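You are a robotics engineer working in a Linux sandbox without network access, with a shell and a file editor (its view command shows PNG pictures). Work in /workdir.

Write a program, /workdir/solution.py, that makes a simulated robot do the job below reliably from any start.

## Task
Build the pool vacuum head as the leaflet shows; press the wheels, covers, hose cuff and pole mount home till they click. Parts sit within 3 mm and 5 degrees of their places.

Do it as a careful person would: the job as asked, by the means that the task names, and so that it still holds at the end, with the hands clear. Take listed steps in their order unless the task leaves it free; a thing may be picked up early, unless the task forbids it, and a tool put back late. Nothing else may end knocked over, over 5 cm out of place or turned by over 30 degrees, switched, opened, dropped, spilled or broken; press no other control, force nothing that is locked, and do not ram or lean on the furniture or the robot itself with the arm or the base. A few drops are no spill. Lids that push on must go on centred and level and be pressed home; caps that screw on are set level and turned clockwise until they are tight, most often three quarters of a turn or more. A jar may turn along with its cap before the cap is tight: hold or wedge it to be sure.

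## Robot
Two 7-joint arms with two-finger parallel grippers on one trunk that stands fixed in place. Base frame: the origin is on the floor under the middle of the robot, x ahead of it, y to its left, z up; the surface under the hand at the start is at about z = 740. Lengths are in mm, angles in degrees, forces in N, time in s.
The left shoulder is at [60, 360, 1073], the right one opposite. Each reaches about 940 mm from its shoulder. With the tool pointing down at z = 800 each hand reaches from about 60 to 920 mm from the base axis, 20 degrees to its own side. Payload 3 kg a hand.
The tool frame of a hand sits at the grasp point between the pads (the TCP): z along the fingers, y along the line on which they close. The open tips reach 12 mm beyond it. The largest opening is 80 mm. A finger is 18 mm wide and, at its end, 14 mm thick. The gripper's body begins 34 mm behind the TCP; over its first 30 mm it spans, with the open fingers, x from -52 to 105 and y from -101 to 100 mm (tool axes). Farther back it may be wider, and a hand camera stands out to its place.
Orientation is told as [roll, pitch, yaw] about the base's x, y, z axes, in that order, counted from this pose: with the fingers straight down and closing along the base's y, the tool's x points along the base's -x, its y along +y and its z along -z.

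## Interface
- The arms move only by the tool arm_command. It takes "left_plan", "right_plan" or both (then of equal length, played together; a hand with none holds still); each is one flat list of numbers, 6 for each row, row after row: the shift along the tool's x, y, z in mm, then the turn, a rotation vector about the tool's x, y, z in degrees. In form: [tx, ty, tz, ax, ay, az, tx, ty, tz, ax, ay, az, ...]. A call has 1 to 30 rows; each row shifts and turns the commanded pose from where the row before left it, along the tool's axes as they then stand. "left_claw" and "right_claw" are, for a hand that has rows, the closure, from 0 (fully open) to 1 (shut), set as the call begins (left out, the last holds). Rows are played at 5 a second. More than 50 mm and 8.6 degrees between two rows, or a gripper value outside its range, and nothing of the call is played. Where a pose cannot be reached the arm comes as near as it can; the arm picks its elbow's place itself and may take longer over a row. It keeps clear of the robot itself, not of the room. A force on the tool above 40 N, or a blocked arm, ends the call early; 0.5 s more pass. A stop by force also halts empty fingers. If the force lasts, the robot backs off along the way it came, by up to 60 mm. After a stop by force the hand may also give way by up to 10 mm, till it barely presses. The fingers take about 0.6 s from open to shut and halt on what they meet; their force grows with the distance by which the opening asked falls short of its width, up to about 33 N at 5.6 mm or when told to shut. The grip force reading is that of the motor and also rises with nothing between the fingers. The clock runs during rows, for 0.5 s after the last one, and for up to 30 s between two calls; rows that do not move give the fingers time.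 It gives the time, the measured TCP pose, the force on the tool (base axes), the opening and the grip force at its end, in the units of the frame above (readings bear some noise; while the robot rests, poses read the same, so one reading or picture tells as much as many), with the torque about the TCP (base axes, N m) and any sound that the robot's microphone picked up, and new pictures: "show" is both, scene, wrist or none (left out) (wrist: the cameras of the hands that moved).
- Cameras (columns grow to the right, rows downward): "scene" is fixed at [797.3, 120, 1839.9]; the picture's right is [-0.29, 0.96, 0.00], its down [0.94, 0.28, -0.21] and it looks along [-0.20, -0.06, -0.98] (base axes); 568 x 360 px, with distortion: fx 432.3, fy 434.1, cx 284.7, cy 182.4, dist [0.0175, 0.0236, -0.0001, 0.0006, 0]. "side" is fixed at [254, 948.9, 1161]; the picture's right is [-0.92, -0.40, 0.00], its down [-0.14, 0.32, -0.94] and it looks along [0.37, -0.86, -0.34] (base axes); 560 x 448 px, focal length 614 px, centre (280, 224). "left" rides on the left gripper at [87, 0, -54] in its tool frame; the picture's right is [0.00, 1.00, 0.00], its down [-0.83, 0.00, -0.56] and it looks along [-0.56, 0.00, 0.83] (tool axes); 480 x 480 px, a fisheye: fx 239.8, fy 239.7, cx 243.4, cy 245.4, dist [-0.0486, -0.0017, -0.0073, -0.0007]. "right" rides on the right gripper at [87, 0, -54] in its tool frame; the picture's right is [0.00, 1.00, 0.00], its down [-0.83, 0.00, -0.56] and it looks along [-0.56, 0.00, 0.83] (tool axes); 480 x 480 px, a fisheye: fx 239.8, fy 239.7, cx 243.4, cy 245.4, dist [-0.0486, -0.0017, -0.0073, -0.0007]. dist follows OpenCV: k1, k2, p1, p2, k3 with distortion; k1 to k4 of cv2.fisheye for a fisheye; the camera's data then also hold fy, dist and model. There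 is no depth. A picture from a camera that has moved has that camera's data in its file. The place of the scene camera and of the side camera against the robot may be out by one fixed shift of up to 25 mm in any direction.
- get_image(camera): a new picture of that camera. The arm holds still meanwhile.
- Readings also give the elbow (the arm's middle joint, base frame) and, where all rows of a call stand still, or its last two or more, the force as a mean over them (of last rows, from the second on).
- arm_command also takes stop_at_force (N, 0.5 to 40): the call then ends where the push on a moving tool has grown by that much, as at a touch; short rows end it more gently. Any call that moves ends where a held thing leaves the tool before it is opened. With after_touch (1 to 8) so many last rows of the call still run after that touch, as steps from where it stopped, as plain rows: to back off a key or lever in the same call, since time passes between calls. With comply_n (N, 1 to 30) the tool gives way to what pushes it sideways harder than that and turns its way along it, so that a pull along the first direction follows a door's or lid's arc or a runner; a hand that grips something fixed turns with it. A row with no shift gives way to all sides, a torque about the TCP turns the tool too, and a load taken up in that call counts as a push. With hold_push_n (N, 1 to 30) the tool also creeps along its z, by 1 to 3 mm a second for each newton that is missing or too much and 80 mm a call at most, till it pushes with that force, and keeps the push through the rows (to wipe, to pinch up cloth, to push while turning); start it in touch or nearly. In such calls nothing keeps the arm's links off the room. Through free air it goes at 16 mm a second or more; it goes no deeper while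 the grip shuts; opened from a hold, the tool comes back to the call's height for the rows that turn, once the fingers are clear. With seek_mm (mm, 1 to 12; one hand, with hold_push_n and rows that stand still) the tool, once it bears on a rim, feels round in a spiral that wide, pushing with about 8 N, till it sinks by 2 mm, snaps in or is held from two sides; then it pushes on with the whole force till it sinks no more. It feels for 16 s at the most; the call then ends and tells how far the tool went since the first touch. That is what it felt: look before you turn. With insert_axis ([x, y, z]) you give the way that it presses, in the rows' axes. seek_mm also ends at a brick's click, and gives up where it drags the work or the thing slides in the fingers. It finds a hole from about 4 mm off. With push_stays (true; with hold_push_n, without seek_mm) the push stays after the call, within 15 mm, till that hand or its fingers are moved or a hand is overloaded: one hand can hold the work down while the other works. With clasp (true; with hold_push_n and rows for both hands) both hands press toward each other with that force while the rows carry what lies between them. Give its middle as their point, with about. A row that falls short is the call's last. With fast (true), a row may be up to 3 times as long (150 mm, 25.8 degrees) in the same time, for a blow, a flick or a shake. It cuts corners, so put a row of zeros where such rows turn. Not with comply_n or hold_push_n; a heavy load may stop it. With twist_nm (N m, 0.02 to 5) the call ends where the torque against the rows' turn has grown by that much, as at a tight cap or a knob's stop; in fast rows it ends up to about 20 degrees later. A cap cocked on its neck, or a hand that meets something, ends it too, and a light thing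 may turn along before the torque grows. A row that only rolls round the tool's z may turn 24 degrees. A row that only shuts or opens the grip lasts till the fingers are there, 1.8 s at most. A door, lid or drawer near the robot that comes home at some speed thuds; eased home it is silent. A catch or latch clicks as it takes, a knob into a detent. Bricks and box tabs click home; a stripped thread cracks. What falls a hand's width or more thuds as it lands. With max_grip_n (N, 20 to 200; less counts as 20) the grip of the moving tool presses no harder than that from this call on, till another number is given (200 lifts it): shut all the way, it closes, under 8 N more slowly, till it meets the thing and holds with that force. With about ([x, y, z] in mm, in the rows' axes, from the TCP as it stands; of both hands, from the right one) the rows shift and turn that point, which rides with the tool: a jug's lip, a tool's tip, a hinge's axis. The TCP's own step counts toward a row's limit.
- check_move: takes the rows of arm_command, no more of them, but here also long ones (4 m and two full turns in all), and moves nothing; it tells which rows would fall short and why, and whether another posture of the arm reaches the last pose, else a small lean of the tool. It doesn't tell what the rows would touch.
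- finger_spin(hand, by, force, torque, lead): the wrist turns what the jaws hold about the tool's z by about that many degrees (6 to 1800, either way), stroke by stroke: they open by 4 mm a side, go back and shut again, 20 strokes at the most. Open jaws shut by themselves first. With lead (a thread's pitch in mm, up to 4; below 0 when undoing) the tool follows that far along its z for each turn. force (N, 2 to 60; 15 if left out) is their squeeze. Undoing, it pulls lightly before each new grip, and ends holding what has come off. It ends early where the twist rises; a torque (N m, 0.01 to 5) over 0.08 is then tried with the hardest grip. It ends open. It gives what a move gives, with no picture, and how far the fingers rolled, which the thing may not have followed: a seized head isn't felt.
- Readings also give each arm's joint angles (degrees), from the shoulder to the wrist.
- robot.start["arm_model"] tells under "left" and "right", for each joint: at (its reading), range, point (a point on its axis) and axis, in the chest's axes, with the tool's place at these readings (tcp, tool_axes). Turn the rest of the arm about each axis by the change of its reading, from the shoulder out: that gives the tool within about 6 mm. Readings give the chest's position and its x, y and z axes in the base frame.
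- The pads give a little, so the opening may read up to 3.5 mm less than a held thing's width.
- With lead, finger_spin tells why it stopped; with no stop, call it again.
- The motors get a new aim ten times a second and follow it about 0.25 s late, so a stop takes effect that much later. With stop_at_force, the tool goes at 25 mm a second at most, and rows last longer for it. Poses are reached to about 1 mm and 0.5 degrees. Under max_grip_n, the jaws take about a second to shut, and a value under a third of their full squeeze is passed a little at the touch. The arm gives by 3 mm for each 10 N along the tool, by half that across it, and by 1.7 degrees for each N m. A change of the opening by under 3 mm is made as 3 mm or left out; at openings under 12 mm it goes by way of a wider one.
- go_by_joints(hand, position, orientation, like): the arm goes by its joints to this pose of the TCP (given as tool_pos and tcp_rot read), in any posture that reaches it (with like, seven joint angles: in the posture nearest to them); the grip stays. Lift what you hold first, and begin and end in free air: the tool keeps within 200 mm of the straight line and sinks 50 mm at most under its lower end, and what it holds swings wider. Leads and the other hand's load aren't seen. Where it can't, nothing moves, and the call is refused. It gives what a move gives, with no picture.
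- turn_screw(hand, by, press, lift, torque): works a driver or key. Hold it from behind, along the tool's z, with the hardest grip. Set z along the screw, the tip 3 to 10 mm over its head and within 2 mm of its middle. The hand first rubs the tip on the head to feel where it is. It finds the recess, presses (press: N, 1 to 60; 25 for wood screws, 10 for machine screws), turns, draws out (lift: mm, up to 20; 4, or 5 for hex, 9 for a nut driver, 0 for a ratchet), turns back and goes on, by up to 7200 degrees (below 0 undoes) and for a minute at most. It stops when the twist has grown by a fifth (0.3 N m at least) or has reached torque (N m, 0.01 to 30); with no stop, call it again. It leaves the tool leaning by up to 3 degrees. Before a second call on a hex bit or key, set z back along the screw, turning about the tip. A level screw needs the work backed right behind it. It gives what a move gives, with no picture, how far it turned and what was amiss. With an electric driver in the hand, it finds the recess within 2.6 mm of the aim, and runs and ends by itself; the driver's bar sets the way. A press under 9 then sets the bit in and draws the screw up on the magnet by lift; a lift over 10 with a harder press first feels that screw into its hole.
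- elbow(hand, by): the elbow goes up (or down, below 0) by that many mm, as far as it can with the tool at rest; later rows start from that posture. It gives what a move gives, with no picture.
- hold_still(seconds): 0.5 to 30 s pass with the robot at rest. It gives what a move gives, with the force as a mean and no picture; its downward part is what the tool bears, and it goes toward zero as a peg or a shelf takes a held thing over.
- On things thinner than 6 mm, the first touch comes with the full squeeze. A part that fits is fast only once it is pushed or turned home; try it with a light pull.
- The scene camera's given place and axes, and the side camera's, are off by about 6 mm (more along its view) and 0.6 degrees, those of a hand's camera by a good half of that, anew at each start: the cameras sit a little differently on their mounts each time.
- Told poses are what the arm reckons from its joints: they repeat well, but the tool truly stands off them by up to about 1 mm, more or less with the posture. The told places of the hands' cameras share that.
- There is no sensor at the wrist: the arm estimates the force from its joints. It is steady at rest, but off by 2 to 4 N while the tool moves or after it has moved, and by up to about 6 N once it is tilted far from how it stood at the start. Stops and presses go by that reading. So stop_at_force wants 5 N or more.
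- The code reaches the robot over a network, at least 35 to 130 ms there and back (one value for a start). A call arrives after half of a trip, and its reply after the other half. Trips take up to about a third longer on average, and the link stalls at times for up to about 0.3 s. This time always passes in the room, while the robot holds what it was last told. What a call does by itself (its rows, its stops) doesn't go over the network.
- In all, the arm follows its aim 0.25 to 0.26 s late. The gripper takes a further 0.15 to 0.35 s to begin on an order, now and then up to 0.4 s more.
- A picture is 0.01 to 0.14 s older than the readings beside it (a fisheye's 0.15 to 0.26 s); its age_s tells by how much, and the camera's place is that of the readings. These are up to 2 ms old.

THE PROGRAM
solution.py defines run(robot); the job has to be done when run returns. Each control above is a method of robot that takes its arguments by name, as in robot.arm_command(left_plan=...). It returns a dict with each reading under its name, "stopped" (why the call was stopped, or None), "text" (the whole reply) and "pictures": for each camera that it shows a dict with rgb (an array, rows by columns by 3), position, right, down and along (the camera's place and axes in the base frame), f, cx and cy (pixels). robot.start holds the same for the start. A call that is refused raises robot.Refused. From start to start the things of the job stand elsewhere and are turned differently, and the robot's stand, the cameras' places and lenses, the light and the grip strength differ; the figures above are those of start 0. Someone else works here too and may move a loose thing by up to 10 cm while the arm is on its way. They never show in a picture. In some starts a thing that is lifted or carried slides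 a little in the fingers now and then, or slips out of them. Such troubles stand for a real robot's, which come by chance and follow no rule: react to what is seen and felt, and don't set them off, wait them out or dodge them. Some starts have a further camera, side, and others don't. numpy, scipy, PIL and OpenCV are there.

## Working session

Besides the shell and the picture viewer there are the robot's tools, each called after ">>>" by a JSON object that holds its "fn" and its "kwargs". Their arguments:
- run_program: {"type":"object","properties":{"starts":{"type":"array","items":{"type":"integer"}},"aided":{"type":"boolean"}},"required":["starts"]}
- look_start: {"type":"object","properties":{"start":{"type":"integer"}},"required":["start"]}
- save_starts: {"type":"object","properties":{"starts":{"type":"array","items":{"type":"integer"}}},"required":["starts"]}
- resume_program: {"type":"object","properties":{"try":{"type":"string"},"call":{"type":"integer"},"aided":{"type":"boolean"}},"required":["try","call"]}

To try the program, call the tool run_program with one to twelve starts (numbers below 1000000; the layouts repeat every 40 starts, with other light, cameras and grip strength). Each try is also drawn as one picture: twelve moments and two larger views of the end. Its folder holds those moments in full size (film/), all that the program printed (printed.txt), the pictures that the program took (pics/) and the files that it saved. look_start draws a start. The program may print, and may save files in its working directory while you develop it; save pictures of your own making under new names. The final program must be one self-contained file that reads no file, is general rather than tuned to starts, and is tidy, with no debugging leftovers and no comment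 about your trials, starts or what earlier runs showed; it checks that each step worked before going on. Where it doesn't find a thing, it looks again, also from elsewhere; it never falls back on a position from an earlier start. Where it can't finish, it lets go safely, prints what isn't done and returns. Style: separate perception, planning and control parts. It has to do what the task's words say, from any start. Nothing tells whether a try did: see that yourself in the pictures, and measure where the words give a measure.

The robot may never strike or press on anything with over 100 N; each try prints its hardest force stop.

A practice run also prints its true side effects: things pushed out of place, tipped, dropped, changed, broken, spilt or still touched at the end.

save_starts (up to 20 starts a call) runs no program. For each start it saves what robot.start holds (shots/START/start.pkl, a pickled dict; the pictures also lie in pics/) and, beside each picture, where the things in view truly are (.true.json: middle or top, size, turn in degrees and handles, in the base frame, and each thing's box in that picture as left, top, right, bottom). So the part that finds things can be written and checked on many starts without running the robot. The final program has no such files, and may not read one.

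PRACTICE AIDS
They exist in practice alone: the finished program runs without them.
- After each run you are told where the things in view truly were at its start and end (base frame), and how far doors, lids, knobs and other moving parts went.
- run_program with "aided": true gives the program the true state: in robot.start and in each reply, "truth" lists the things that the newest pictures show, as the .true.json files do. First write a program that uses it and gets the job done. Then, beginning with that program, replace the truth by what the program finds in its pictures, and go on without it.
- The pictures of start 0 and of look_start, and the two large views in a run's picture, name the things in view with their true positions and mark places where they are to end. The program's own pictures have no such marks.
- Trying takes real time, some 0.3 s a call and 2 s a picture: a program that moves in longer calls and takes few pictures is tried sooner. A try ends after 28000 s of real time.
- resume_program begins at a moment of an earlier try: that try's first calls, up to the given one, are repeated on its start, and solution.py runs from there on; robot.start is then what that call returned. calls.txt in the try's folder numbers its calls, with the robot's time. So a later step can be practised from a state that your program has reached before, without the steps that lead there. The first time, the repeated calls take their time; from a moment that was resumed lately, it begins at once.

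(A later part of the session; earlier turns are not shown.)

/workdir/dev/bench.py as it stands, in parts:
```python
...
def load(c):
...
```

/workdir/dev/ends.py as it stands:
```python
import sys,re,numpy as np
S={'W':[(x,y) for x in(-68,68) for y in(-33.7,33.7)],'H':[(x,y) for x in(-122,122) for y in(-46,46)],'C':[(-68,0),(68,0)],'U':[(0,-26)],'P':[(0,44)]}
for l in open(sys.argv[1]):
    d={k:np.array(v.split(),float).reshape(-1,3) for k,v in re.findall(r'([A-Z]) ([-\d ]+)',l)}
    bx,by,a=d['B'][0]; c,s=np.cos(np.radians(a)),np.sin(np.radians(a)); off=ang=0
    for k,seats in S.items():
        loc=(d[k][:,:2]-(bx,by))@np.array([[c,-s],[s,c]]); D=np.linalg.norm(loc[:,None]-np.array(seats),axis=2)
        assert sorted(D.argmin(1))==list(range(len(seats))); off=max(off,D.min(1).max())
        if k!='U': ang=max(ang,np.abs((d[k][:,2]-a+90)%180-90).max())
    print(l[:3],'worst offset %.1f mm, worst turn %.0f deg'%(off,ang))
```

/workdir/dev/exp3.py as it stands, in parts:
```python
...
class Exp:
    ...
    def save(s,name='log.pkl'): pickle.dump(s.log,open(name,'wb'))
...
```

```bash
cd /workdir; cat > /tmp/ends040.txt <<'E'
257 B 653 117 -89 W 687 50 91 618 185 -89 686 186 91 620 49 91 H 701 -4 -89 697 240 91 609 -6 -89 605 238 91 C 652 185 -89 654 49 -89 U 627 116 130 P 697 118 91
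260 B 639 137 -97 W 664 66 83 680 200 83 613 208 83 598 74 83 H 671 11 83 608 264 84 580 21 -97 699 253 84 C 647 205 83 632 70 -97 U 614 140 9 P 683 132 83
263 B 646 124 -91 W 681 191 89 614 192 89 610 58 -91 677 56 89 H 689 1 89 597 3 -91 694 245 89 602 247 89 C 647 192 88 644 56 -91 U 620 125 102 P 690 123 -91
266 B 593 25 -92 W 562 95 88 629 91 88 556 -41 88 623 -44 -92 H 644 145 -92 552 148 88 542 -95 88 634 -99 -92 C 590 -43 -92 596 93 88 U 567 26 -45 P 637 23 -92
269 B 503 121 -15 W 445 171 166 560 72 -15 578 136 166 428 105 -15 H 633 135 165 374 107 -14 397 196 166 610 46 165 C 438 138 -15 569 104 -15 U 497 96 79 P 514 164 166
272 B 539 105 149 W 579 42 -31 463 112 -31 498 167 -31 614 99 -31 H 620 2 149 410 128 -31 667 81 149 457 207 -31 C 597 70 149 480 139 -31 U 552 127 -46 P 516 67 149
275 B 535 59 -62 W 533 135 -62 597 16 118 538 -16 -62 472 104 -62 H 633 -27 -62 518 188 118 552 -70 -62 437 145 118 C 567 -1 -62 503 119 118 U 512 47 167 P 574 80 -62
278 B 485 -36 -176 W 550 1 -176 420 -75 -176 555 -65 -176 415 -9 -176 H 610 -74 -176 360 1 -176 367 -91 -176 604 18 -176 C 417 -41 4 553 -32 4 U 483 -11 15 P 488 -80 -176
283 B 614 -2 -90 W 580 66 90 647 67 -90 647 -70 90 580 -70 90 H 569 -125 90 660 120 -90 568 119 -90 661 -124 -90 C 614 66 -89 615 -70 -90 U 588 -2 120 P 658 -2 90
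290 B 666 57 -91 W 697 -11 -91 702 124 88 635 125 89 630 -9 89 H 617 -64 -91 709 -66 89 715 178 -91 623 180 89 C 668 125 -91 664 -11 89 U 640 58 96 P 710 56 88
E
python3 dev/ends.py /tmp/ends040.txt; grep -c slipped runs/040_*/printed.txt; md5sum solution.py; head -5 runs/040_start260/calls.txt | cut -c1-250; ls runs/040_start260/film; ls runs/040_start260/pics | wc -l; ls runs/040_start260/pics | grep -v json | tr '\n' ' ' | cut -c1-3000
```

```text
257 worst offset 1.0 mm, worst turn 0 deg
260 worst offset 1.6 mm, worst turn 1 deg
263 worst offset 1.8 mm, worst turn 1 deg
266 worst offset 1.3 mm, worst turn 0 deg
269 worst offset 1.5 mm, worst turn 1 deg
272 worst offset 1.9 mm, worst turn 0 deg
275 worst offset 1.5 mm, worst turn 0 deg
278 worst offset 1.9 mm, worst turn 0 deg
283 worst offset 1.4 mm, worst turn 1 deg
290 worst offset 1.8 mm, worst turn 1 deg
runs/040_start257/printed.txt:1
runs/040_start260/printed.txt:0
runs/040_start263/printed.txt:0
runs/040_start266/printed.txt:0
runs/040_start269/printed.txt:0
runs/040_start272/printed.txt:0
runs/040_start275/printed.txt:0
runs/040_start278/printed.txt:4
runs/040_start283/printed.txt:0
runs/040_start290/printed.txt:3
b7cb8f1a6d95685aab9b377a463285dc  solution.py
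1 2.2 s go_by_joints
2 3.7 s go_by_joints
3 4.6 s arm_command
4 6.5 s go_by_joints
5 7.3 s arm_command
00_0s.png
01_23s.png
02_64s.png
03_121s.png
04_178s.png
05_227s.png
06_328s.png
07_406s.png
08_560s.png
09_693s.png
10_908s.png
11_973s.png
234
000_left.png 000_right.png 000_scene.png 000_side.png 003_left.png 006_left.png 008_left.png 011_left.png 013_left.png 016_left.png 019_right.png 022_right.png 024_right.png 027_right.png 029_right.png 032_right.png 035_right.png 037_right.png 040_right.png 044_left.png 047_left.png 049_left.png 053_left.png 055_left.png 068_left.png 070_left.png 070_right.png 080_right.png 082_right.png 090_right.png 095_left.png 100_left.png 102_left.png 113_left.png 115_left.png 115_right.png 124_right.png 127_right.png 134_right.png 137_right.png 139_right.png 149_right.png 151_left.png 151_right.png 161_left.png 163_left.png 171_left.png 174_left.png 177_left.png 186_left.png 188_left.png 188_right.png 200_right.png 202_left.png 202_right.png 212_left.png 215_left.png 217_left.png 224_left.png 227_left.png 230_left.png 236_left.png 238_left.png 248_left.png 250_left.png 254_right.png 257_right.png 263_right.png 265_right.png 275_right.png 277_right.png 281_left.png 283_left.png 290_left.png 292_left.png 301_left.png 304_left.png 307_left.png 309_left.png 320_left.png 322_left.png 322_right.png 331_right.png 333_right.png 343_right.png 345_right.png 348_left.png 350_left.png 355_right.png 357_right.png 363_right.png 365_right.png 376_right.png 379_left.png 381_left.png 385_right.png 387_right.png 394_right.png 396_right.png 406_right.png 410_left.png 412_left.png 422_left.png 424_left.png 424_right.png 432_right.png 435_right.png 439_right.png 446_right.png 450_left.png 452_left.png 463_left.png 465_left.png 465_right.png 473_right.png 475_right.png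 486_right.png 
```

View /workdir/runs/040_start260/film.png

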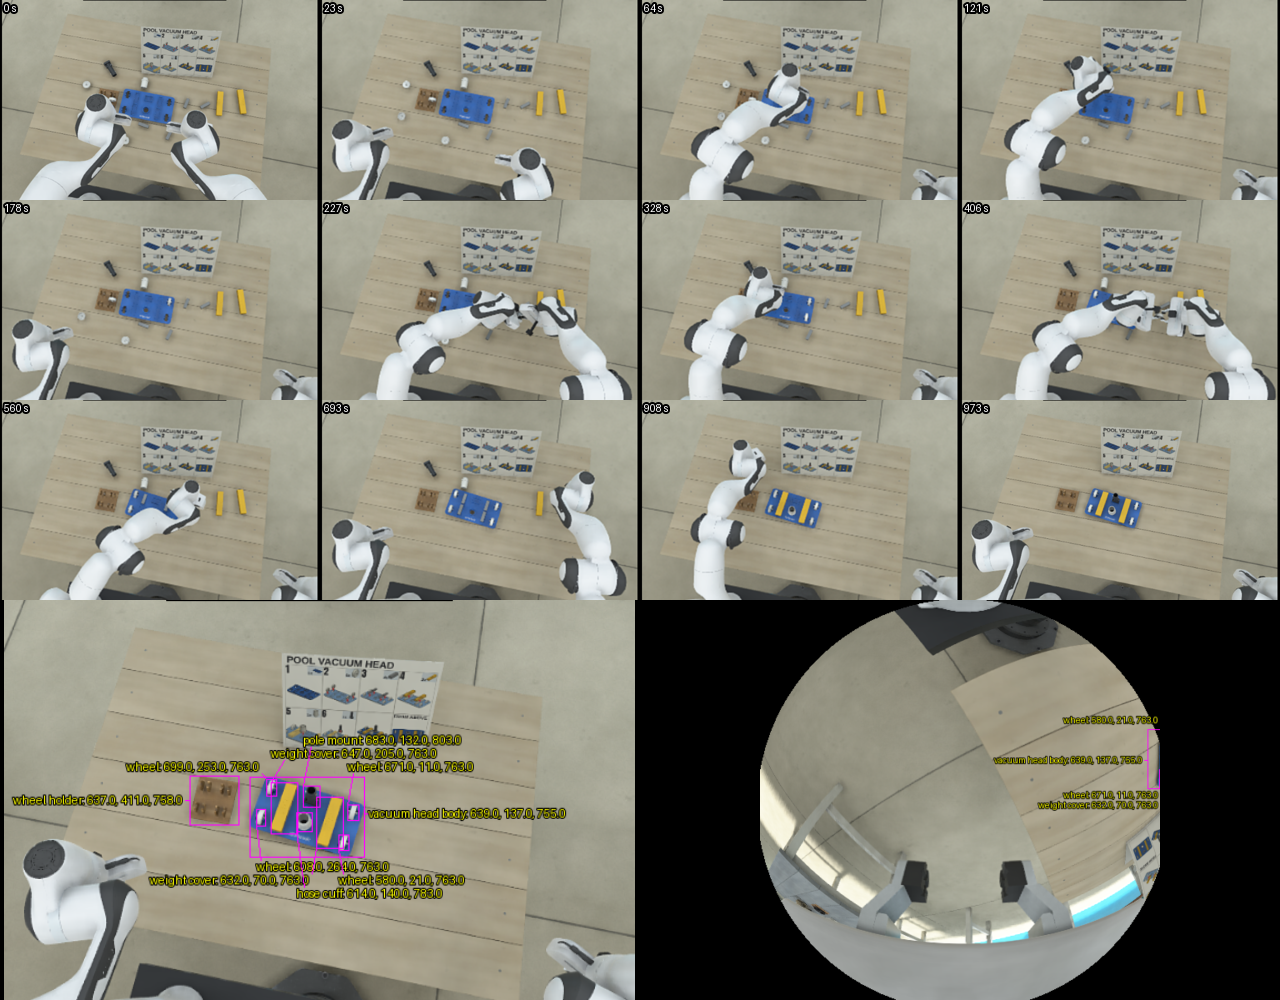

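```bash
cd /workdir/runs/040_start260; awk '$2>325 && $2<565' calls.txt | tr '\n' ';' | cut -c1-4500; echo; cat pics/188_left.json | head -40 | tr -d '\n' | cut -c1-900; echo
python3 - <<'E'
from PIL import Image, ImageDraw
import glob,os
fs=[f for f in sorted(glob.glob('pics/*.png')) if 171<=int(os.path.basename(f)[:3])<=292]
print(len(fs))
W=8; s=240
im=Image.new('RGB',(W*s,((len(fs)+W-1)//W)*s))
for i,f in enumerate(fs):
    t=Image.open(f).convert('RGB').resize((s,s)); ImageDraw.Draw(t).text((2,2),os.path.basename(f),fill=(255,255,0))
    im.paste(t,((i%W)*s,(i//W)*s))
im.save('/tmp/sheet260.png')
E
```

```text
136 328.4 s arm_command;137 329.8 s arm_command;138 333.0 s arm_command;139 334.6 s arm_command;140 338.2 s arm_command;141 339.0 s arm_command;142 340.9 s go_by_joints;143 342.5 s arm_command;144 343.3 s arm_command;145 345.9 s arm_command;146 346.7 s arm_command;147 349.7 s arm_command;148 351.3 s arm_command;149 352.5 s arm_command;150 356.1 s arm_command;151 361.6 s go_by_joints;152 364.7 s go_by_joints;153 366.3 s arm_command;154 367.1 s arm_command;155 369.8 s arm_command;156 370.6 s arm_command;157 372.7 s arm_command;158 374.4 s arm_command;159 375.6 s arm_command;160 377.2 s arm_command;161 380.8 s arm_command;162 384.7 s go_by_joints;163 387.4 s go_by_joints;164 389.9 s go_by_joints;165 393.1 s go_by_joints;166 394.8 s arm_command;167 395.6 s arm_command;168 398.1 s arm_command;169 399.0 s arm_command;170 401.1 s arm_command;171 402.7 s arm_command;172 403.9 s arm_command;173 405.6 s arm_command;174 409.4 s arm_command;175 413.9 s go_by_joints;176 416.1 s go_by_joints;177 418.0 s go_by_joints;178 418.8 s arm_command;179 422.4 s arm_command;180 423.4 s go_by_joints;181 424.2 s arm_command;182 426.6 s arm_command;183 427.4 s arm_command;184 428.5 s arm_command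;185 435.1 s arm_command;186 436.5 s arm_command;187 438.1 s arm_command;188 441.8 s arm_command;189 442.6 s arm_command;190 447.9 s go_by_joints;191 449.1 s arm_command;192 449.9 s arm_command;193 452.5 s arm_command;194 453.3 s arm_command;195 456.1 s arm_command;196 457.7 s arm_command;197 458.9 s arm_command;198 462.5 s arm_command;199 468.1 s go_by_joints;200 468.9 s arm_command;201 472.3 s arm_command;202 473.1 s arm_command;203 474.2 s arm_command;204 475.2 s arm_command;205 477.6 s arm_command;206 479.4 s arm_command;207 480.6 s arm_command;208 481.8 s arm_command;209 483.8 s arm_command;210 485.2 s arm_command;211 486.0 s arm_command;212 489.7 s arm_command;213 490.5 s arm_command;214 497.7 s go_by_joints;215 501.2 s go_by_joints;216 502.6 s arm_command;217 503.4 s arm_command;218 506.0 s arm_command;219 506.8 s arm_command;220 509.7 s arm_command;221 511.4 s arm_command;222 512.6 s arm_command;223 516.2 s arm_command;224 517.9 s go_by_joints;225 518.7 s arm_command;226 522.1 s arm_command;227 523.0 s arm_command;228 524.0 s arm_command;229 525.0 s arm_command;230 527.4 s arm_command;231 529.2 s arm_command;232 530.4 s arm_command;233 531.7 s arm_command;234 533.5 s arm_command;235 534.9 s arm_command;236 535.7 s arm_command;237 539.3 s arm_command;238 540.1 s arm_command;239 545.0 s go_by_joints;240 549.9 s go_by_joints;241 551.1 s arm_command;242 551.9 s arm_command;243 554.5 s arm_command;244 555.4 s arm_command;245 558.3 s arm_command;246 559.9 s arm_command;247 561.1 s arm_command;248 564.7 s arm_command;

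{"position": [693.7, -56.5, 927.9], "right": [-0.4138, -0.2585, 0.8729], "down": [-0.808, 0.5461, -0.2213], "along": [-0.4194, -0.7969, -0.4349], "f": 239.8, "cx": 243.4, "cy": 245.4, "fy": 239.7, "dist": [-0.0486, -0.0017, -0.0073, -0.0007], "model": "fisheye", "age_s": 0.225}

29
```

View /tmp/sheet260.png

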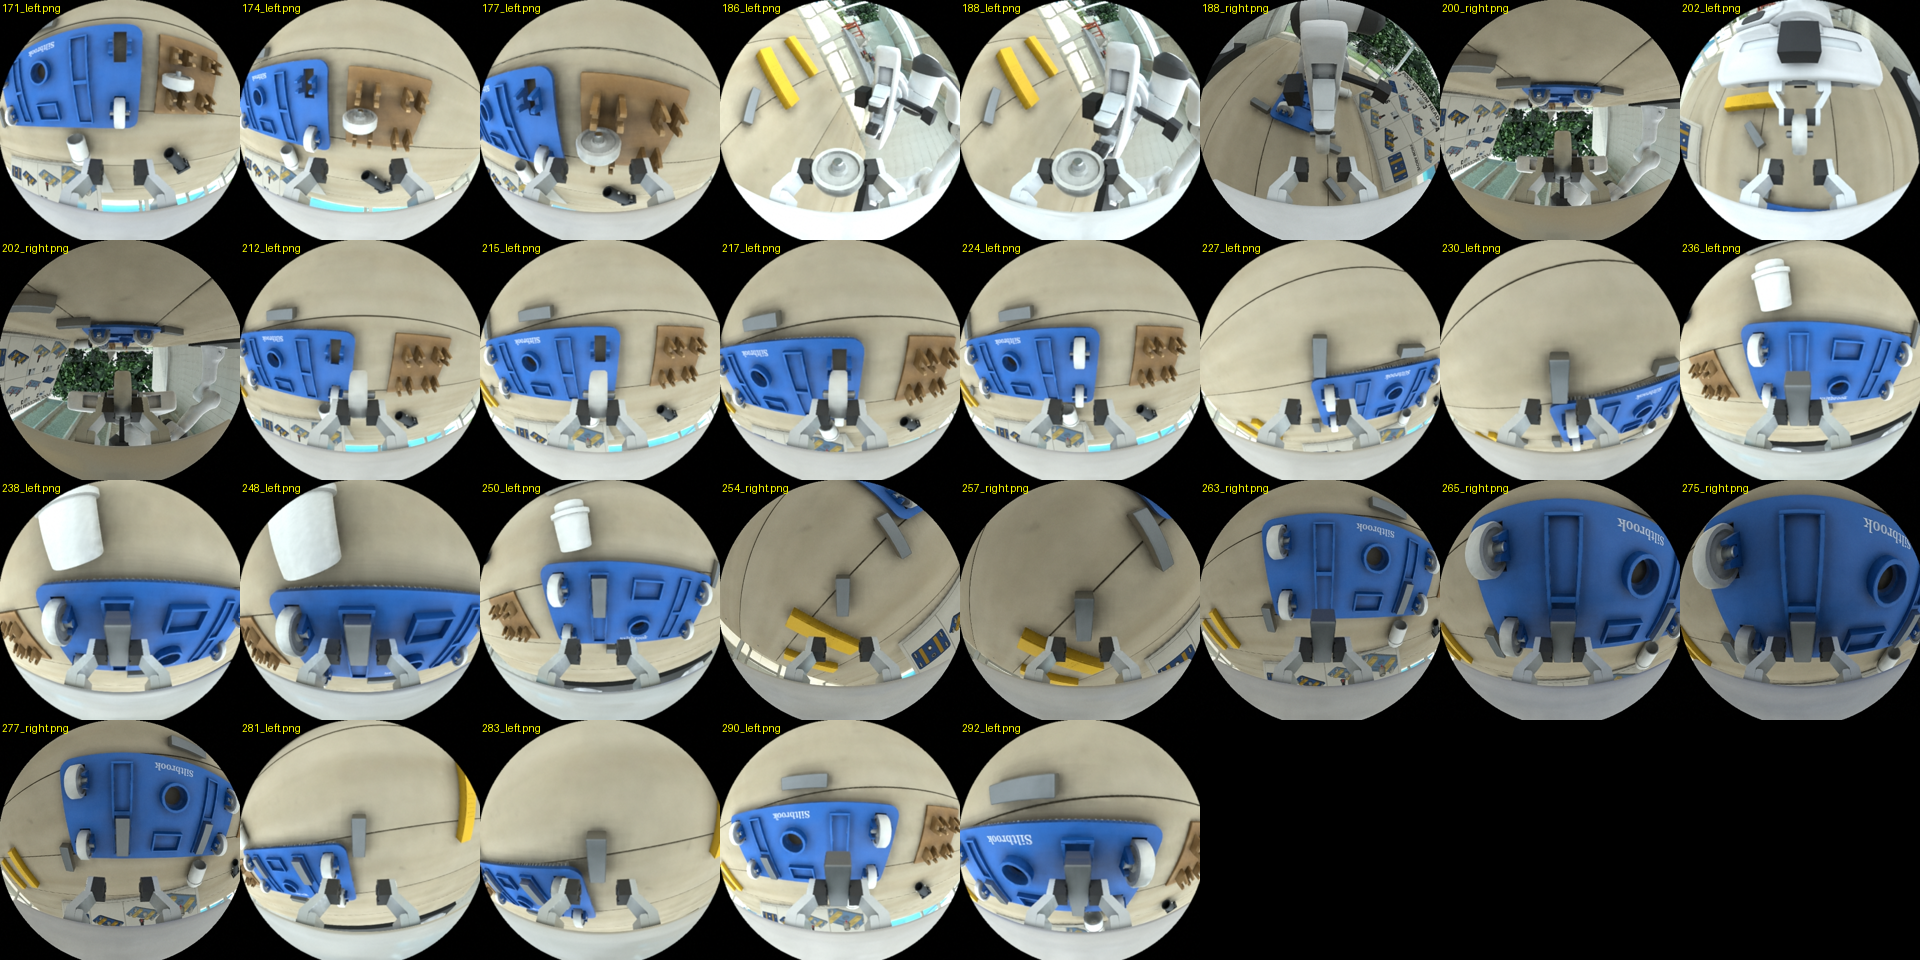

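```bash
cd /workdir; cp solution.py /tmp/final_keep.py; cat > solution.py <<'E'
def run(robot):
    s = robot.start
    print({k: s.get(k) for k in ('clock', 'left_tool_pos', 'left_tcp_rot', 'left_wrist_force', 'left_finger_gap', 'right_tool_pos', 'stopped')})
E
sed -n 130,152p runs/040_start260/calls.txt
```

```text
130 313.7 s go_by_joints
131 316.7 s go_by_joints
132 317.5 s arm_command
133 319.8 s arm_command
134 320.6 s arm_command
135 321.6 s arm_command
136 328.4 s arm_command
137 329.8 s arm_command
138 333.0 s arm_command
139 334.6 s arm_command
140 338.2 s arm_command
141 339.0 s arm_command
142 340.9 s go_by_joints
143 342.5 s arm_command
144 343.3 s arm_command
145 345.9 s arm_command
146 346.7 s arm_command
147 349.7 s arm_command
148 351.3 s arm_command
149 352.5 s arm_command
150 356.1 s arm_command
151 361.6 s go_by_joints
152 364.7 s go_by_joints
```

>>> {"fn": "resume_program", "kwargs": {"try": "040_start260", "call": 137, "aided": true}}

```text
start 260: the program ran to its end; ended at 330 s after 0 calls; force stops 0; side effects: vac wheel is still touched; picture: runs/041_start260/film.png
truly, at the start (base frame, mm): vacuum head body middle [642.0, 176.0, 755.0], turned -90.0 degrees; ballast weight middle [711.0, -151.0, 748.0], turned 39.0 degrees; ballast weight middle [505.0, 21.0, 748.0], turned -106.0 degrees; ballast weight middle [702.0, -44.0, 748.0], turned -102.0 degrees; ballast weight middle [530.0, 172.0, 748.0], turned -9.0 degrees; wheel middle [701.0, 547.0, 754.0], turned -34.0 degrees; wheel middle [638.0, 375.0, 768.0], turned -176.0 degrees; wheel middle [513.0, 524.0, 754.0], turned 163.0 degrees; wheel middle [428.0, 252.0, 754.0], turned 30.0 degrees; weight cover middle [737.0, -231.0, 750.0], turned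 -86.0 degrees; weight cover middle [771.0, -353.0, 750.0], turned -76.0 degrees; hose cuff middle [775.0, 217.0, 761.0], turned -179.0 degrees; pole mount middle [826.0, 435.0, 754.0], turned -47.0 degrees; wheel holder middle [637.0, 411.0, 758.0], turned -89.0 degrees
truly, at the end (base frame, mm): vacuum head body middle [643.0, 176.0, 755.0], turned -90.0 degrees; ballast weight middle [711.0, -151.0, 748.0], turned 39.0 degrees; ballast weight middle [505.0, 21.0, 748.0], turned -106.0 degrees; ballast weight middle [702.0, -44.0, 748.0], turned -102.0 degrees; ballast weight middle [530.0, 172.0, 748.0], turned -9.0 degrees; wheel middle [689.0, 54.0, 763.0], turned 89.0 degrees; wheel middle [638.0, 375.0, 768.0], turned -176.0 degrees; wheel middle [597.0, 54.0, 763.0], turned -90.0 degrees; wheel middle [690.0, 298.0, 763.0], turned 90.0 degrees; weight cover middle [737.0, -231.0, 750.0], turned -86.0 degrees; weight cover middle [771.0, -353.0, 750.0], turned -76.0 degrees; hose cuff middle [775.0, 217.0, 761.0], turned -179.0 degrees; pole mount middle [826.0, 435.0, 754.0], turned -47.0 degrees; wheel holder middle [637.0, 411.0, 758.0], turned -89.0 degrees; leaflet middle [958.0, 53.0, 873.0], turned -83.0 degrees
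{'clock': 329.8, 'left_tool_pos': [691.2, 297.1, 787.7], 'left_tcp_rot': [-0.2, 0.1, -0.3], 'left_wrist_force': [-0.4, 0.4, 1.2], 'left_finger_gap': 13.0, 'right_tool_pos': [330.3, -520.0, 1030.0], 'stopped': "stopped in row 4 (left hand): the force on the tool changed by as much as was asked; the commanded pose now lies on the row's line, as far along as the tool got"}
```

>>> {"fn": "resume_program", "kwargs": {"try": "040_start260", "call": 146, "aided": true}}

```text
start 260: the program ran to its end; ended at 347 s after 0 calls; force stops 0; side effects: none; picture: runs/042_start260/film.png
truly, at the start (base frame, mm): vacuum head body middle [642.0, 176.0, 755.0], turned -90.0 degrees; ballast weight middle [711.0, -151.0, 748.0], turned 39.0 degrees; ballast weight middle [505.0, 21.0, 748.0], turned -106.0 degrees; ballast weight middle [702.0, -44.0, 748.0], turned -102.0 degrees; ballast weight middle [530.0, 172.0, 748.0], turned -9.0 degrees; wheel middle [701.0, 547.0, 754.0], turned -34.0 degrees; wheel middle [638.0, 375.0, 768.0], turned -176.0 degrees; wheel middle [513.0, 524.0, 754.0], turned 163.0 degrees; wheel middle [428.0, 252.0, 754.0], turned 30.0 degrees; weight cover middle [737.0, -231.0, 750.0], turned -86.0 degrees; weight cover middle [771.0, -353.0, 750.0], turned -76.0 degrees; hose cuff middle [775.0, 217.0, 761.0], turned -179.0 degrees; pole mount middle [826.0, 435.0, 754.0], turned -47.0 degrees; wheel holder middle [637.0, 411.0, 758.0], turned -89.0 degrees
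truly, at the end (base frame, mm): vacuum head body middle [644.0, 176.0, 755.0], turned -90.0 degrees; ballast weight middle [711.0, -151.0, 748.0], turned 39.0 degrees; ballast weight middle [505.0, 21.0, 748.0], turned -106.0 degrees; ballast weight middle [702.0, -44.0, 748.0], turned -102.0 degrees; ballast weight middle [530.0, 172.0, 748.0], turned -9.0 degrees; wheel middle [689.0, 54.0, 763.0], turned 89.0 degrees; wheel middle [638.0, 375.0, 768.0], turned -176.0 degrees; wheel middle [597.0, 55.0, 763.0], turned -90.0 degrees; wheel middle [691.0, 298.0, 763.0], turned 90.0 degrees; weight cover middle [737.0, -231.0, 750.0], turned -86.0 degrees; weight cover middle [771.0, -353.0, 750.0], turned -76.0 degrees; hose cuff middle [775.0, 217.0, 761.0], turned -179.0 degrees; pole mount middle [826.0, 435.0, 754.0], turned -47.0 degrees; wheel holder middle [637.0, 411.0, 758.0], turned -89.0 degrees
{'clock': 346.7, 'left_tool_pos': [637.2, 376.7, 803.2], 'left_tcp_rot': [-4.3, -0.3, 4.0], 'left_wrist_force': [-0.4, -0.9, 2.0], 'left_finger_gap': 55.0, 'right_tool_pos': [330.4, -520.0, 1030.1], 'stopped': None}
```

>>> {"fn": "resume_program", "kwargs": {"try": "040_start260", "call": 153, "aided": true}}

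```text
start 260: the program ran to its end; ended at 364 s after 0 calls; force stops 0; side effects: none; picture: runs/043_start260/film.png
truly, at the start (base frame, mm): vacuum head body middle [642.0, 176.0, 755.0], turned -90.0 degrees; ballast weight middle [711.0, -151.0, 748.0], turned 39.0 degrees; ballast weight middle [505.0, 21.0, 748.0], turned -106.0 degrees; ballast weight middle [702.0, -44.0, 748.0], turned -102.0 degrees; ballast weight middle [530.0, 172.0, 748.0], turned -9.0 degrees; wheel middle [701.0, 547.0, 754.0], turned -34.0 degrees; wheel middle [638.0, 375.0, 768.0], turned -176.0 degrees; wheel middle [513.0, 524.0, 754.0], turned 163.0 degrees; wheel middle [428.0, 252.0, 754.0], turned 30.0 degrees; weight cover middle [737.0, -231.0, 750.0], turned -86.0 degrees; weight cover middle [771.0, -353.0, 750.0], turned -76.0 degrees; hose cuff middle [775.0, 217.0, 761.0], turned -179.0 degrees; pole mount middle [826.0, 435.0, 754.0], turned -47.0 degrees; wheel holder middle [637.0, 411.0, 758.0], turned -89.0 degrees
truly, at the end (base frame, mm): vacuum head body middle [644.0, 176.0, 755.0], turned -90.0 degrees; ballast weight middle [711.0, -151.0, 748.0], turned 39.0 degrees; ballast weight middle [505.0, 21.0, 748.0], turned -106.0 degrees; ballast weight middle [702.0, -44.0, 748.0], turned -102.0 degrees; ballast weight middle [530.0, 172.0, 748.0], turned -9.0 degrees; wheel middle [689.0, 54.0, 763.0], turned 89.0 degrees; wheel middle [608.0, 227.0, 767.0], turned -167.0 degrees; wheel middle [597.0, 55.0, 763.0], turned -90.0 degrees; wheel middle [691.0, 298.0, 763.0], turned 90.0 degrees; weight cover middle [737.0, -231.0, 750.0], turned -86.0 degrees; weight cover middle [771.0, -353.0, 750.0], turned -76.0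 degrees; hose cuff middle [775.0, 217.0, 761.0], turned -179.0 degrees; pole mount middle [826.0, 435.0, 754.0], turned -47.0 degrees; wheel holder middle [637.0, 411.0, 758.0], turned -89.0 degrees; leaflet middle [958.0, 53.0, 873.0], turned -83.0 degrees
{'clock': 364.1, 'left_tool_pos': [651.1, 216.7, 824.9], 'left_tcp_rot': [16.6, 8.9, 53.4], 'left_wrist_force': [2.2, -2.1, -0.4], 'left_finger_gap': 0.0, 'right_tool_pos': [610.6, -204.8, 899.7], 'stopped': None}
```

```bash
cd /workdir; cp solution.py /tmp/stub.py; cp /tmp/final_keep.py solution.py; md5sum solution.py
```

```text
b7cb8f1a6d95685aab9b377a463285dc  solution.py
```

```bash
cd /workdir; cp /tmp/stub.py solution.py; cat runs/043_start260/calls.txt | tail -8; ls runs/043_start260 runs/043_start260/film; for n in 177_left 186_left 188_left 200_right; do python3 -c "
import json;d=json.load(open('runs/040_start260/pics/$n.json'));print('$n',d['position'],d['along'])"; done
```

```text
146 346.7 s arm_command
147 349.7 s arm_command
148 351.3 s arm_command
149 352.5 s arm_command
150 356.1 s arm_command
151 359.3 s go_by_joints
152 362.4 s go_by_joints
153 364.1 s arm_command
runs/043_start260:
calls.txt
film
film.png
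printed.txt
solution.py

runs/043_start260/film:
00_346s.png
01_346s.png
02_346s.png
03_346s.png
04_346s.png
05_346s.png
06_364s.png
07_364s.png
08_364s.png
09_364s.png
10_364s.png
11_364s.png
177_left [550.1, 374.2, 856.0] [0.5685, -0.0237, -0.8224]
186_left [693.7, -56.6, 927.9] [-0.4194, -0.7968, -0.4348]
188_left [693.7, -56.5, 927.9] [-0.4194, -0.7969, -0.4349]
200_right [620.2, -229.0, 802.2] [-0.0023, 0.9977, 0.0689]
```

>>> {"fn": "resume_program", "kwargs": {"try": "040_start260", "call": 150, "aided": true}}

```text
start 260: the program ran to its end; ended at 356 s after 0 calls; force stops 0; side effects: vac wheel is still touched; picture: runs/044_start260/film.png
truly, at the start (base frame, mm): vacuum head body middle [642.0, 176.0, 755.0], turned -90.0 degrees; ballast weight middle [711.0, -151.0, 748.0], turned 39.0 degrees; ballast weight middle [505.0, 21.0, 748.0], turned -106.0 degrees; ballast weight middle [702.0, -44.0, 748.0], turned -102.0 degrees; ballast weight middle [530.0, 172.0, 748.0], turned -9.0 degrees; wheel middle [701.0, 547.0, 754.0], turned -34.0 degrees; wheel middle [638.0, 375.0, 768.0], turned -176.0 degrees; wheel middle [513.0, 524.0, 754.0], turned 163.0 degrees; wheel middle [428.0, 252.0, 754.0], turned 30.0 degrees; weight cover middle [737.0, -231.0, 750.0], turned -86.0 degrees; weight cover middle [771.0, -353.0, 750.0], turned -76.0 degrees; hose cuff middle [775.0, 217.0, 761.0], turned -179.0 degrees; pole mount middle [826.0, 435.0, 754.0], turned -47.0 degrees; wheel holder middle [637.0, 411.0, 758.0], turned -89.0 degrees
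truly, at the end (base frame, mm): vacuum head body middle [644.0, 176.0, 755.0], turned -90.0 degrees; ballast weight middle [711.0, -151.0, 748.0], turned 39.0 degrees; ballast weight middle [505.0, 21.0, 748.0], turned -106.0 degrees; ballast weight middle [702.0, -44.0, 748.0], turned -102.0 degrees; ballast weight middle [530.0, 172.0, 748.0], turned -9.0 degrees; wheel middle [689.0, 54.0, 763.0], turned 89.0 degrees; wheel middle [637.0, 375.0, 842.0], turned -176.0 degrees; wheel middle [597.0, 55.0, 763.0], turned -90.0 degrees; wheel middle [691.0, 298.0, 763.0], turned 90.0 degrees; weight cover middle [737.0, -231.0, 750.0], turned -86.0 degrees; weight cover middle [771.0, -353.0, 750.0], turned -76.0 degrees; hose cuff middle [775.0, 217.0, 761.0], turned -179.0 degrees; pole mount middle [826.0, 435.0, 754.0], turned -47.0 degrees; wheel holder middle [637.0, 411.0, 758.0], turned -89.0 degrees
{'clock': 356.1, 'left_tool_pos': [636.4, 374.6, 846.7], 'left_tcp_rot': [-4.2, -0.3, 4.0], 'left_wrist_force': [-1.1, -0.1, -0.6], 'left_finger_gap': 42.4, 'right_tool_pos': [330.4, -520.0, 1030.0], 'stopped': None}
```

>>> {"fn": "resume_program", "kwargs": {"try": "040_start260", "call": 151, "aided": true}}

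```text
start 260: the program ran to its end; ended at 359 s after 0 calls; force stops 0; side effects: none; picture: runs/045_start260/film.png
truly, at the start (base frame, mm): vacuum head body middle [642.0, 176.0, 755.0], turned -90.0 degrees; ballast weight middle [711.0, -151.0, 748.0], turned 39.0 degrees; ballast weight middle [505.0, 21.0, 748.0], turned -106.0 degrees; ballast weight middle [702.0, -44.0, 748.0], turned -102.0 degrees; ballast weight middle [530.0, 172.0, 748.0], turned -9.0 degrees; wheel middle [701.0, 547.0, 754.0], turned -34.0 degrees; wheel middle [638.0, 375.0, 768.0], turned -176.0 degrees; wheel middle [513.0, 524.0, 754.0], turned 163.0 degrees; wheel middle [428.0, 252.0, 754.0], turned 30.0 degrees; weight cover middle [737.0, -231.0, 750.0], turned -86.0 degrees; weight cover middle [771.0, -353.0, 750.0], turned -76.0 degrees; hose cuff middle [775.0, 217.0, 761.0], turned -179.0 degrees; pole mount middle [826.0, 435.0, 754.0], turned -47.0 degrees; wheel holder middle [637.0, 411.0, 758.0], turned -89.0 degrees
truly, at the end (base frame, mm): vacuum head body middle [644.0, 176.0, 755.0], turned -90.0 degrees; ballast weight middle [711.0, -151.0, 748.0], turned 39.0 degrees; ballast weight middle [505.0, 21.0, 748.0], turned -106.0 degrees; ballast weight middle [702.0, -44.0, 748.0], turned -102.0 degrees; ballast weight middle [530.0, 172.0, 748.0], turned -9.0 degrees; wheel middle [689.0, 54.0, 763.0], turned 89.0 degrees; wheel middle [645.0, 369.0, 766.0], turned 171.0 degrees; wheel middle [597.0, 55.0, 763.0], turned -90.0 degrees; wheel middle [691.0, 298.0, 763.0], turned 90.0 degrees; weight cover middle [737.0, -231.0, 750.0], turned -86.0 degrees; weight cover middle [771.0, -353.0, 750.0], turned -76.0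 degrees; hose cuff middle [775.0, 217.0, 761.0], turned -179.0 degrees; pole mount middle [826.0, 435.0, 754.0], turned -47.0 degrees; leaflet middle [958.0, 53.0, 873.0], turned -83.0 degrees
{'clock': 358.6, 'left_tool_pos': [621.0, -108.1, 878.0], 'left_tcp_rot': [74.9, 25.1, -180.0], 'left_wrist_force': [-0.8, -2.7, -2.1], 'left_finger_gap': 0.0, 'right_tool_pos': [330.2, -520.1, 1030.0], 'stopped': None}
```

```bash
cd /workdir; cp /tmp/final_keep.py solution.py; md5sum solution.py; grep -n "go_by_joints" solution.py; grep -nE "^class |^def |^    def " solution.py | sed -n 1,220p
```

```text
b7cb8f1a6d95685aab9b377a463285dc  solution.py
1751:                if all(self.go_by_joints(hand, posture) for posture in path):
1759:    def go_by_joints(self, hand, posture):
1763:        self.call(self.robot.go_by_joints, hand=hand, position=tool[:3, 3].tolist(),
29:def shift(x=0.0, y=0.0, z=0.0):
35:def turn(axis, angle=1.0):
41:def frame(origin, x_axis, z_axis):
50:def unit(vectors):
55:def inv(pose):
59:def apply(pose, points):
63:def step_pose(step):
68:def pose_step(pose):
72:def gap_between(first, second):
78:def angle_between(first, second):
82:def raised(pose, height):
86:def backed(tool, distance):
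91:def swing(source, target):
97:def rectangle(half_x, half_y, z=0.0, radius=0.0):
106:def lathe(profile, sides=32):
113:def capped(*rings):
119:def block(half_x, half_y, bottom, top):
123:def bevelled_block(half_x, half_y, bottom, top, bevel):
124:    def ring(inset, z, corner):
132:def fence(inner, outer, bottom, top):
139:class Mesh:
142:    def __init__(self, *stacks):
167:    def surface(self):
181:    def hides(self, eye, points, slack=0.7):
211:class Grasp:
219:    def gap(self):
225:class Kind:
240:    def family(self):
245:    def is_round(self):
248:    def resting(self, up):
253:    def nearest_twin(self, pose, model):
262:class Thing:
273:def grasps(point, approach, closing, width, cost=0.0, pitches=(0,)):
284:def body_mesh():
306:def holder_mesh():
312:def leaflet_mesh():
317:def wheel_mesh():
322:def cover_mesh():
328:def cuff_mesh():
334:def pole_mount_mesh():
390:def hand_boxes(gap, shut=None):
406:def boxes_mesh(boxes):
412:def hand_outline(gap):
419:def own_hand_mesh(gap):
429:class View:
437:    def __init__(self, picture, mount=np.eye(4), blockers=(), decoys=()):
448:    def eye(self):
451:    def project(self, points):
458:    def ground(self, points):
463:    def past(self, things):
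469:    def sees(self, points):
476:    def sample(self, image, pixels):
481:    def classify(self, rgb):
504:def ramp(values, none, full):
508:def plane_points(x_from, x_to, y_from, y_to, pitch):
513:class EdgeScan:
518:    def __init__(self, view, mesh, pose, reach):
547:    def measure(self, along, brighter):
558:    def offsets_at(self, points):
561:    def peaks(self):
568:    def nearest_peaks(self, offsets, width):
576:    def blurred_worth(self, blur):
585:class Fit:
593:def fit_edges(mesh, pose, views, spread, reach=6.0, pivot=None):
626:def likeliest_step(scans, slopes, guesses, spread):
644:def around(place, half):
649:def colour_match(kind, pose, views):
667:def right_way_round(kind, pose, views):
685:def best_views(views, pose, count=3):
693:def evidence(views, colour, grid):
705:def footprint(mesh, pose, pitch):
715:def rough_poses(kind, views, area, rest, count):
741:def tumbled_poses(kind, views, place, count=8):
747:    def scores(spins, places):
772:class Sighting:
778:    def overlaps(self, other):
786:    def stands_out(self, views, others):
793:    def can_lie_by(self, body):
803:def sight(kind, pose, views, spread, reach):
813:def sight_lying(kind, pose, views, play):
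832:def attitudes(kind, thorough):
838:def look_alikes(kind, pose):
846:def sight_past(known, kind, pose, views):
858:def leading(sightings, kind, count):
867:def find(kinds, views, known, area, thorough):
879:    def try_poses(kind, poses, trust):
914:def camera_mount(views, body):
922:    def model(values):
925:    def misfits(values):
949:class Hold:
960:    def taken(cls, thing, pose, tool, grasp, gap):
972:    def squared(self, grip):
981:    def see(self, tool, views, height=None):
1006:class Scene:
1009:    def __init__(self):
1014:    def among(self, *states):
1017:    def besides(self, thing=None):
1022:    def free_seats(self, kind):
1026:    def unlatched(self):
1029:    def note_pop(self, place):
1035:    def next_kind(self):
1039:    def strays(self):
1044:    def place(self, thing, pose):
1057:    def orient_body(self, views):
1068:    def views_of(self, thing, views):
1072:    def follow(self, thing, views, play=3.0):
1082:    def sits(self, thing, views):
1089:    def share_seen(self, thing, views):
1092:    def is_missing(self, thing, view):
1098:    def review(self, view, but=None):
1108:    def search(self, views, area=BENCH, thorough=False, families=("blue", "paper", "brown", "yellow", "plain")):
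1118:    def claimant(self, sighting):
1134:def about(axis, angles):
1138:class Arm:
1144:    def __init__(self, model, chest):
1152:    def forward(self, postures):
1166:    def postures(self, tool):
1194:    def strain(self, postures):
1201:    def posture(self, tool, like=None):
1211:def box_distance(boxes, points):
1220:def lowest(tool, boxes):
1224:class Obstacles:
1227:    def __init__(self, things):
1233:    def distance(self, tool, boxes, limit):
1241:    def ball_distance(self, balls):
1247:def load_boxes(kind, grip, gap):
1253:def lean_of(tool):
1257:def gate_of(tool):
1263:class Choice:
1272:def cheapest(choices):
1276:def room_between(given, taken):
1288:def exchange(kind, given, taken):
1300:def rough_grasps(kind, pose):
1323:class PartPlanner:
1328:    def __init__(self, arms, scene, thing):
1334:    def reach_cost(self, hand, tool, gate, grasp, least):
1357:    def seat_cost(self, hand, tool, grasp, least):
1362:    def insertion(self, hand, grasp):
1372:    def open_seats(self):
1380:    def handover(self, hand, grasp, depth=2):
1395:    def onward_cost(self, hand, grasp):
1399:    def take_cost(self, hand, tool, grasp, least=1.2):
1402:    def pick(self, pose, detour=DETOUR):
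1422:    def press(self):
1430:    def set_down(self, hand, grasp):
1452:    def free_spots(self):
1462:    def crowding(self, pose):
1466:    def meeting_place(self, hand, given, taken):
1485:    def meeting_cost(self, hand, tool, grasp):
1499:class PathPlanner:
1502:    def __init__(self, arm, boxes, obstacles, other_arm, other_posture, other_boxes):
1508:    def room(self, posture):
1519:    def is_clear(self, start, goal, least):
1527:    def clearing(self, posture, least):
1535:    def routes(self, start, goal):
1546:    def paths(self, start, goal):
1562:def corner_first(kind, seat, sides, play, height):
1574:def viewpoints(arm, boxes, obstacles, target, height, heading, aside):
1597:class Setback(Exception):
1602:def noting_setbacks():
1609:class Rig:
1614:    def __init__(self, robot, scene):
1622:    def tool(self, hand):
1627:    def posture(self, hand):
1630:    def gap(self, hand):
1633:    def boxes(self, hand):
1637:    def call(self, control, **arguments):
1661:    def glide(self, hand, goal, pace=25.0, touch=12.0):
1674:    def reach(self, hand, goal, **options):
1683:    def approach(self, hand, gate, tool):
1697:    def set_jaws(self, hand, gap):
1706:    def release(self, hand):
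1709:    def look(self, *hands):
1718:    def see_hold(self, hand, views, height=None):
1725:    def travel(self, hand, goal, toward=None):
1736:    def park(self, hand):
1740:    def travel_to_posture(self, hand, goal):
1759:    def go_by_joints(self, hand, posture):
1770:class Insertion:
1775:    def __init__(self, rig, hand, seat):
1781:    def seat(self):
1785:    def clicked(self):
1789:    def height(self):
1793:    def tool_for(self, pose):
1798:    def tool_over(self, height, offset=(0, 0)):
1802:    def see(self, height=None):
1811:    def line_up(self):
1820:    def feel_in(self):
1836:    def lean_in(self):
1856:    def press_home(self):
1870:class Job:
1877:    def __init__(self, robot):
1882:    def build(self):
1890:    def persist(self, step, done, most):
1899:    def advance(self):
1920:    def finish(self):
1935:    def survey(self):
1944:    def view_of(self, target, height, heading, aside=87, hand=None):
1954:    def take_stock(self):
1970:    def calibrate(self, hand, far_views):
1984:    def look_for(self, thing):
2009:    def inspect_weights(self):
2029:    def take_next(self):
2047:    def choose_part(self, kind):
2059:    def pick(self, thing, choice):
2079:    def close_on(self, hand, thing, pose, grasp):
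2089:    def hand_over(self, giver, choice, planner):
2111:    def set_down(self, hand):
2124:    def let_go(self, hand):
2133:    def insert(self, hand, choice):
2146:    def press(self, thing):
2169:    def check_seated(self, hand, thing):
2181:def run(robot):
```

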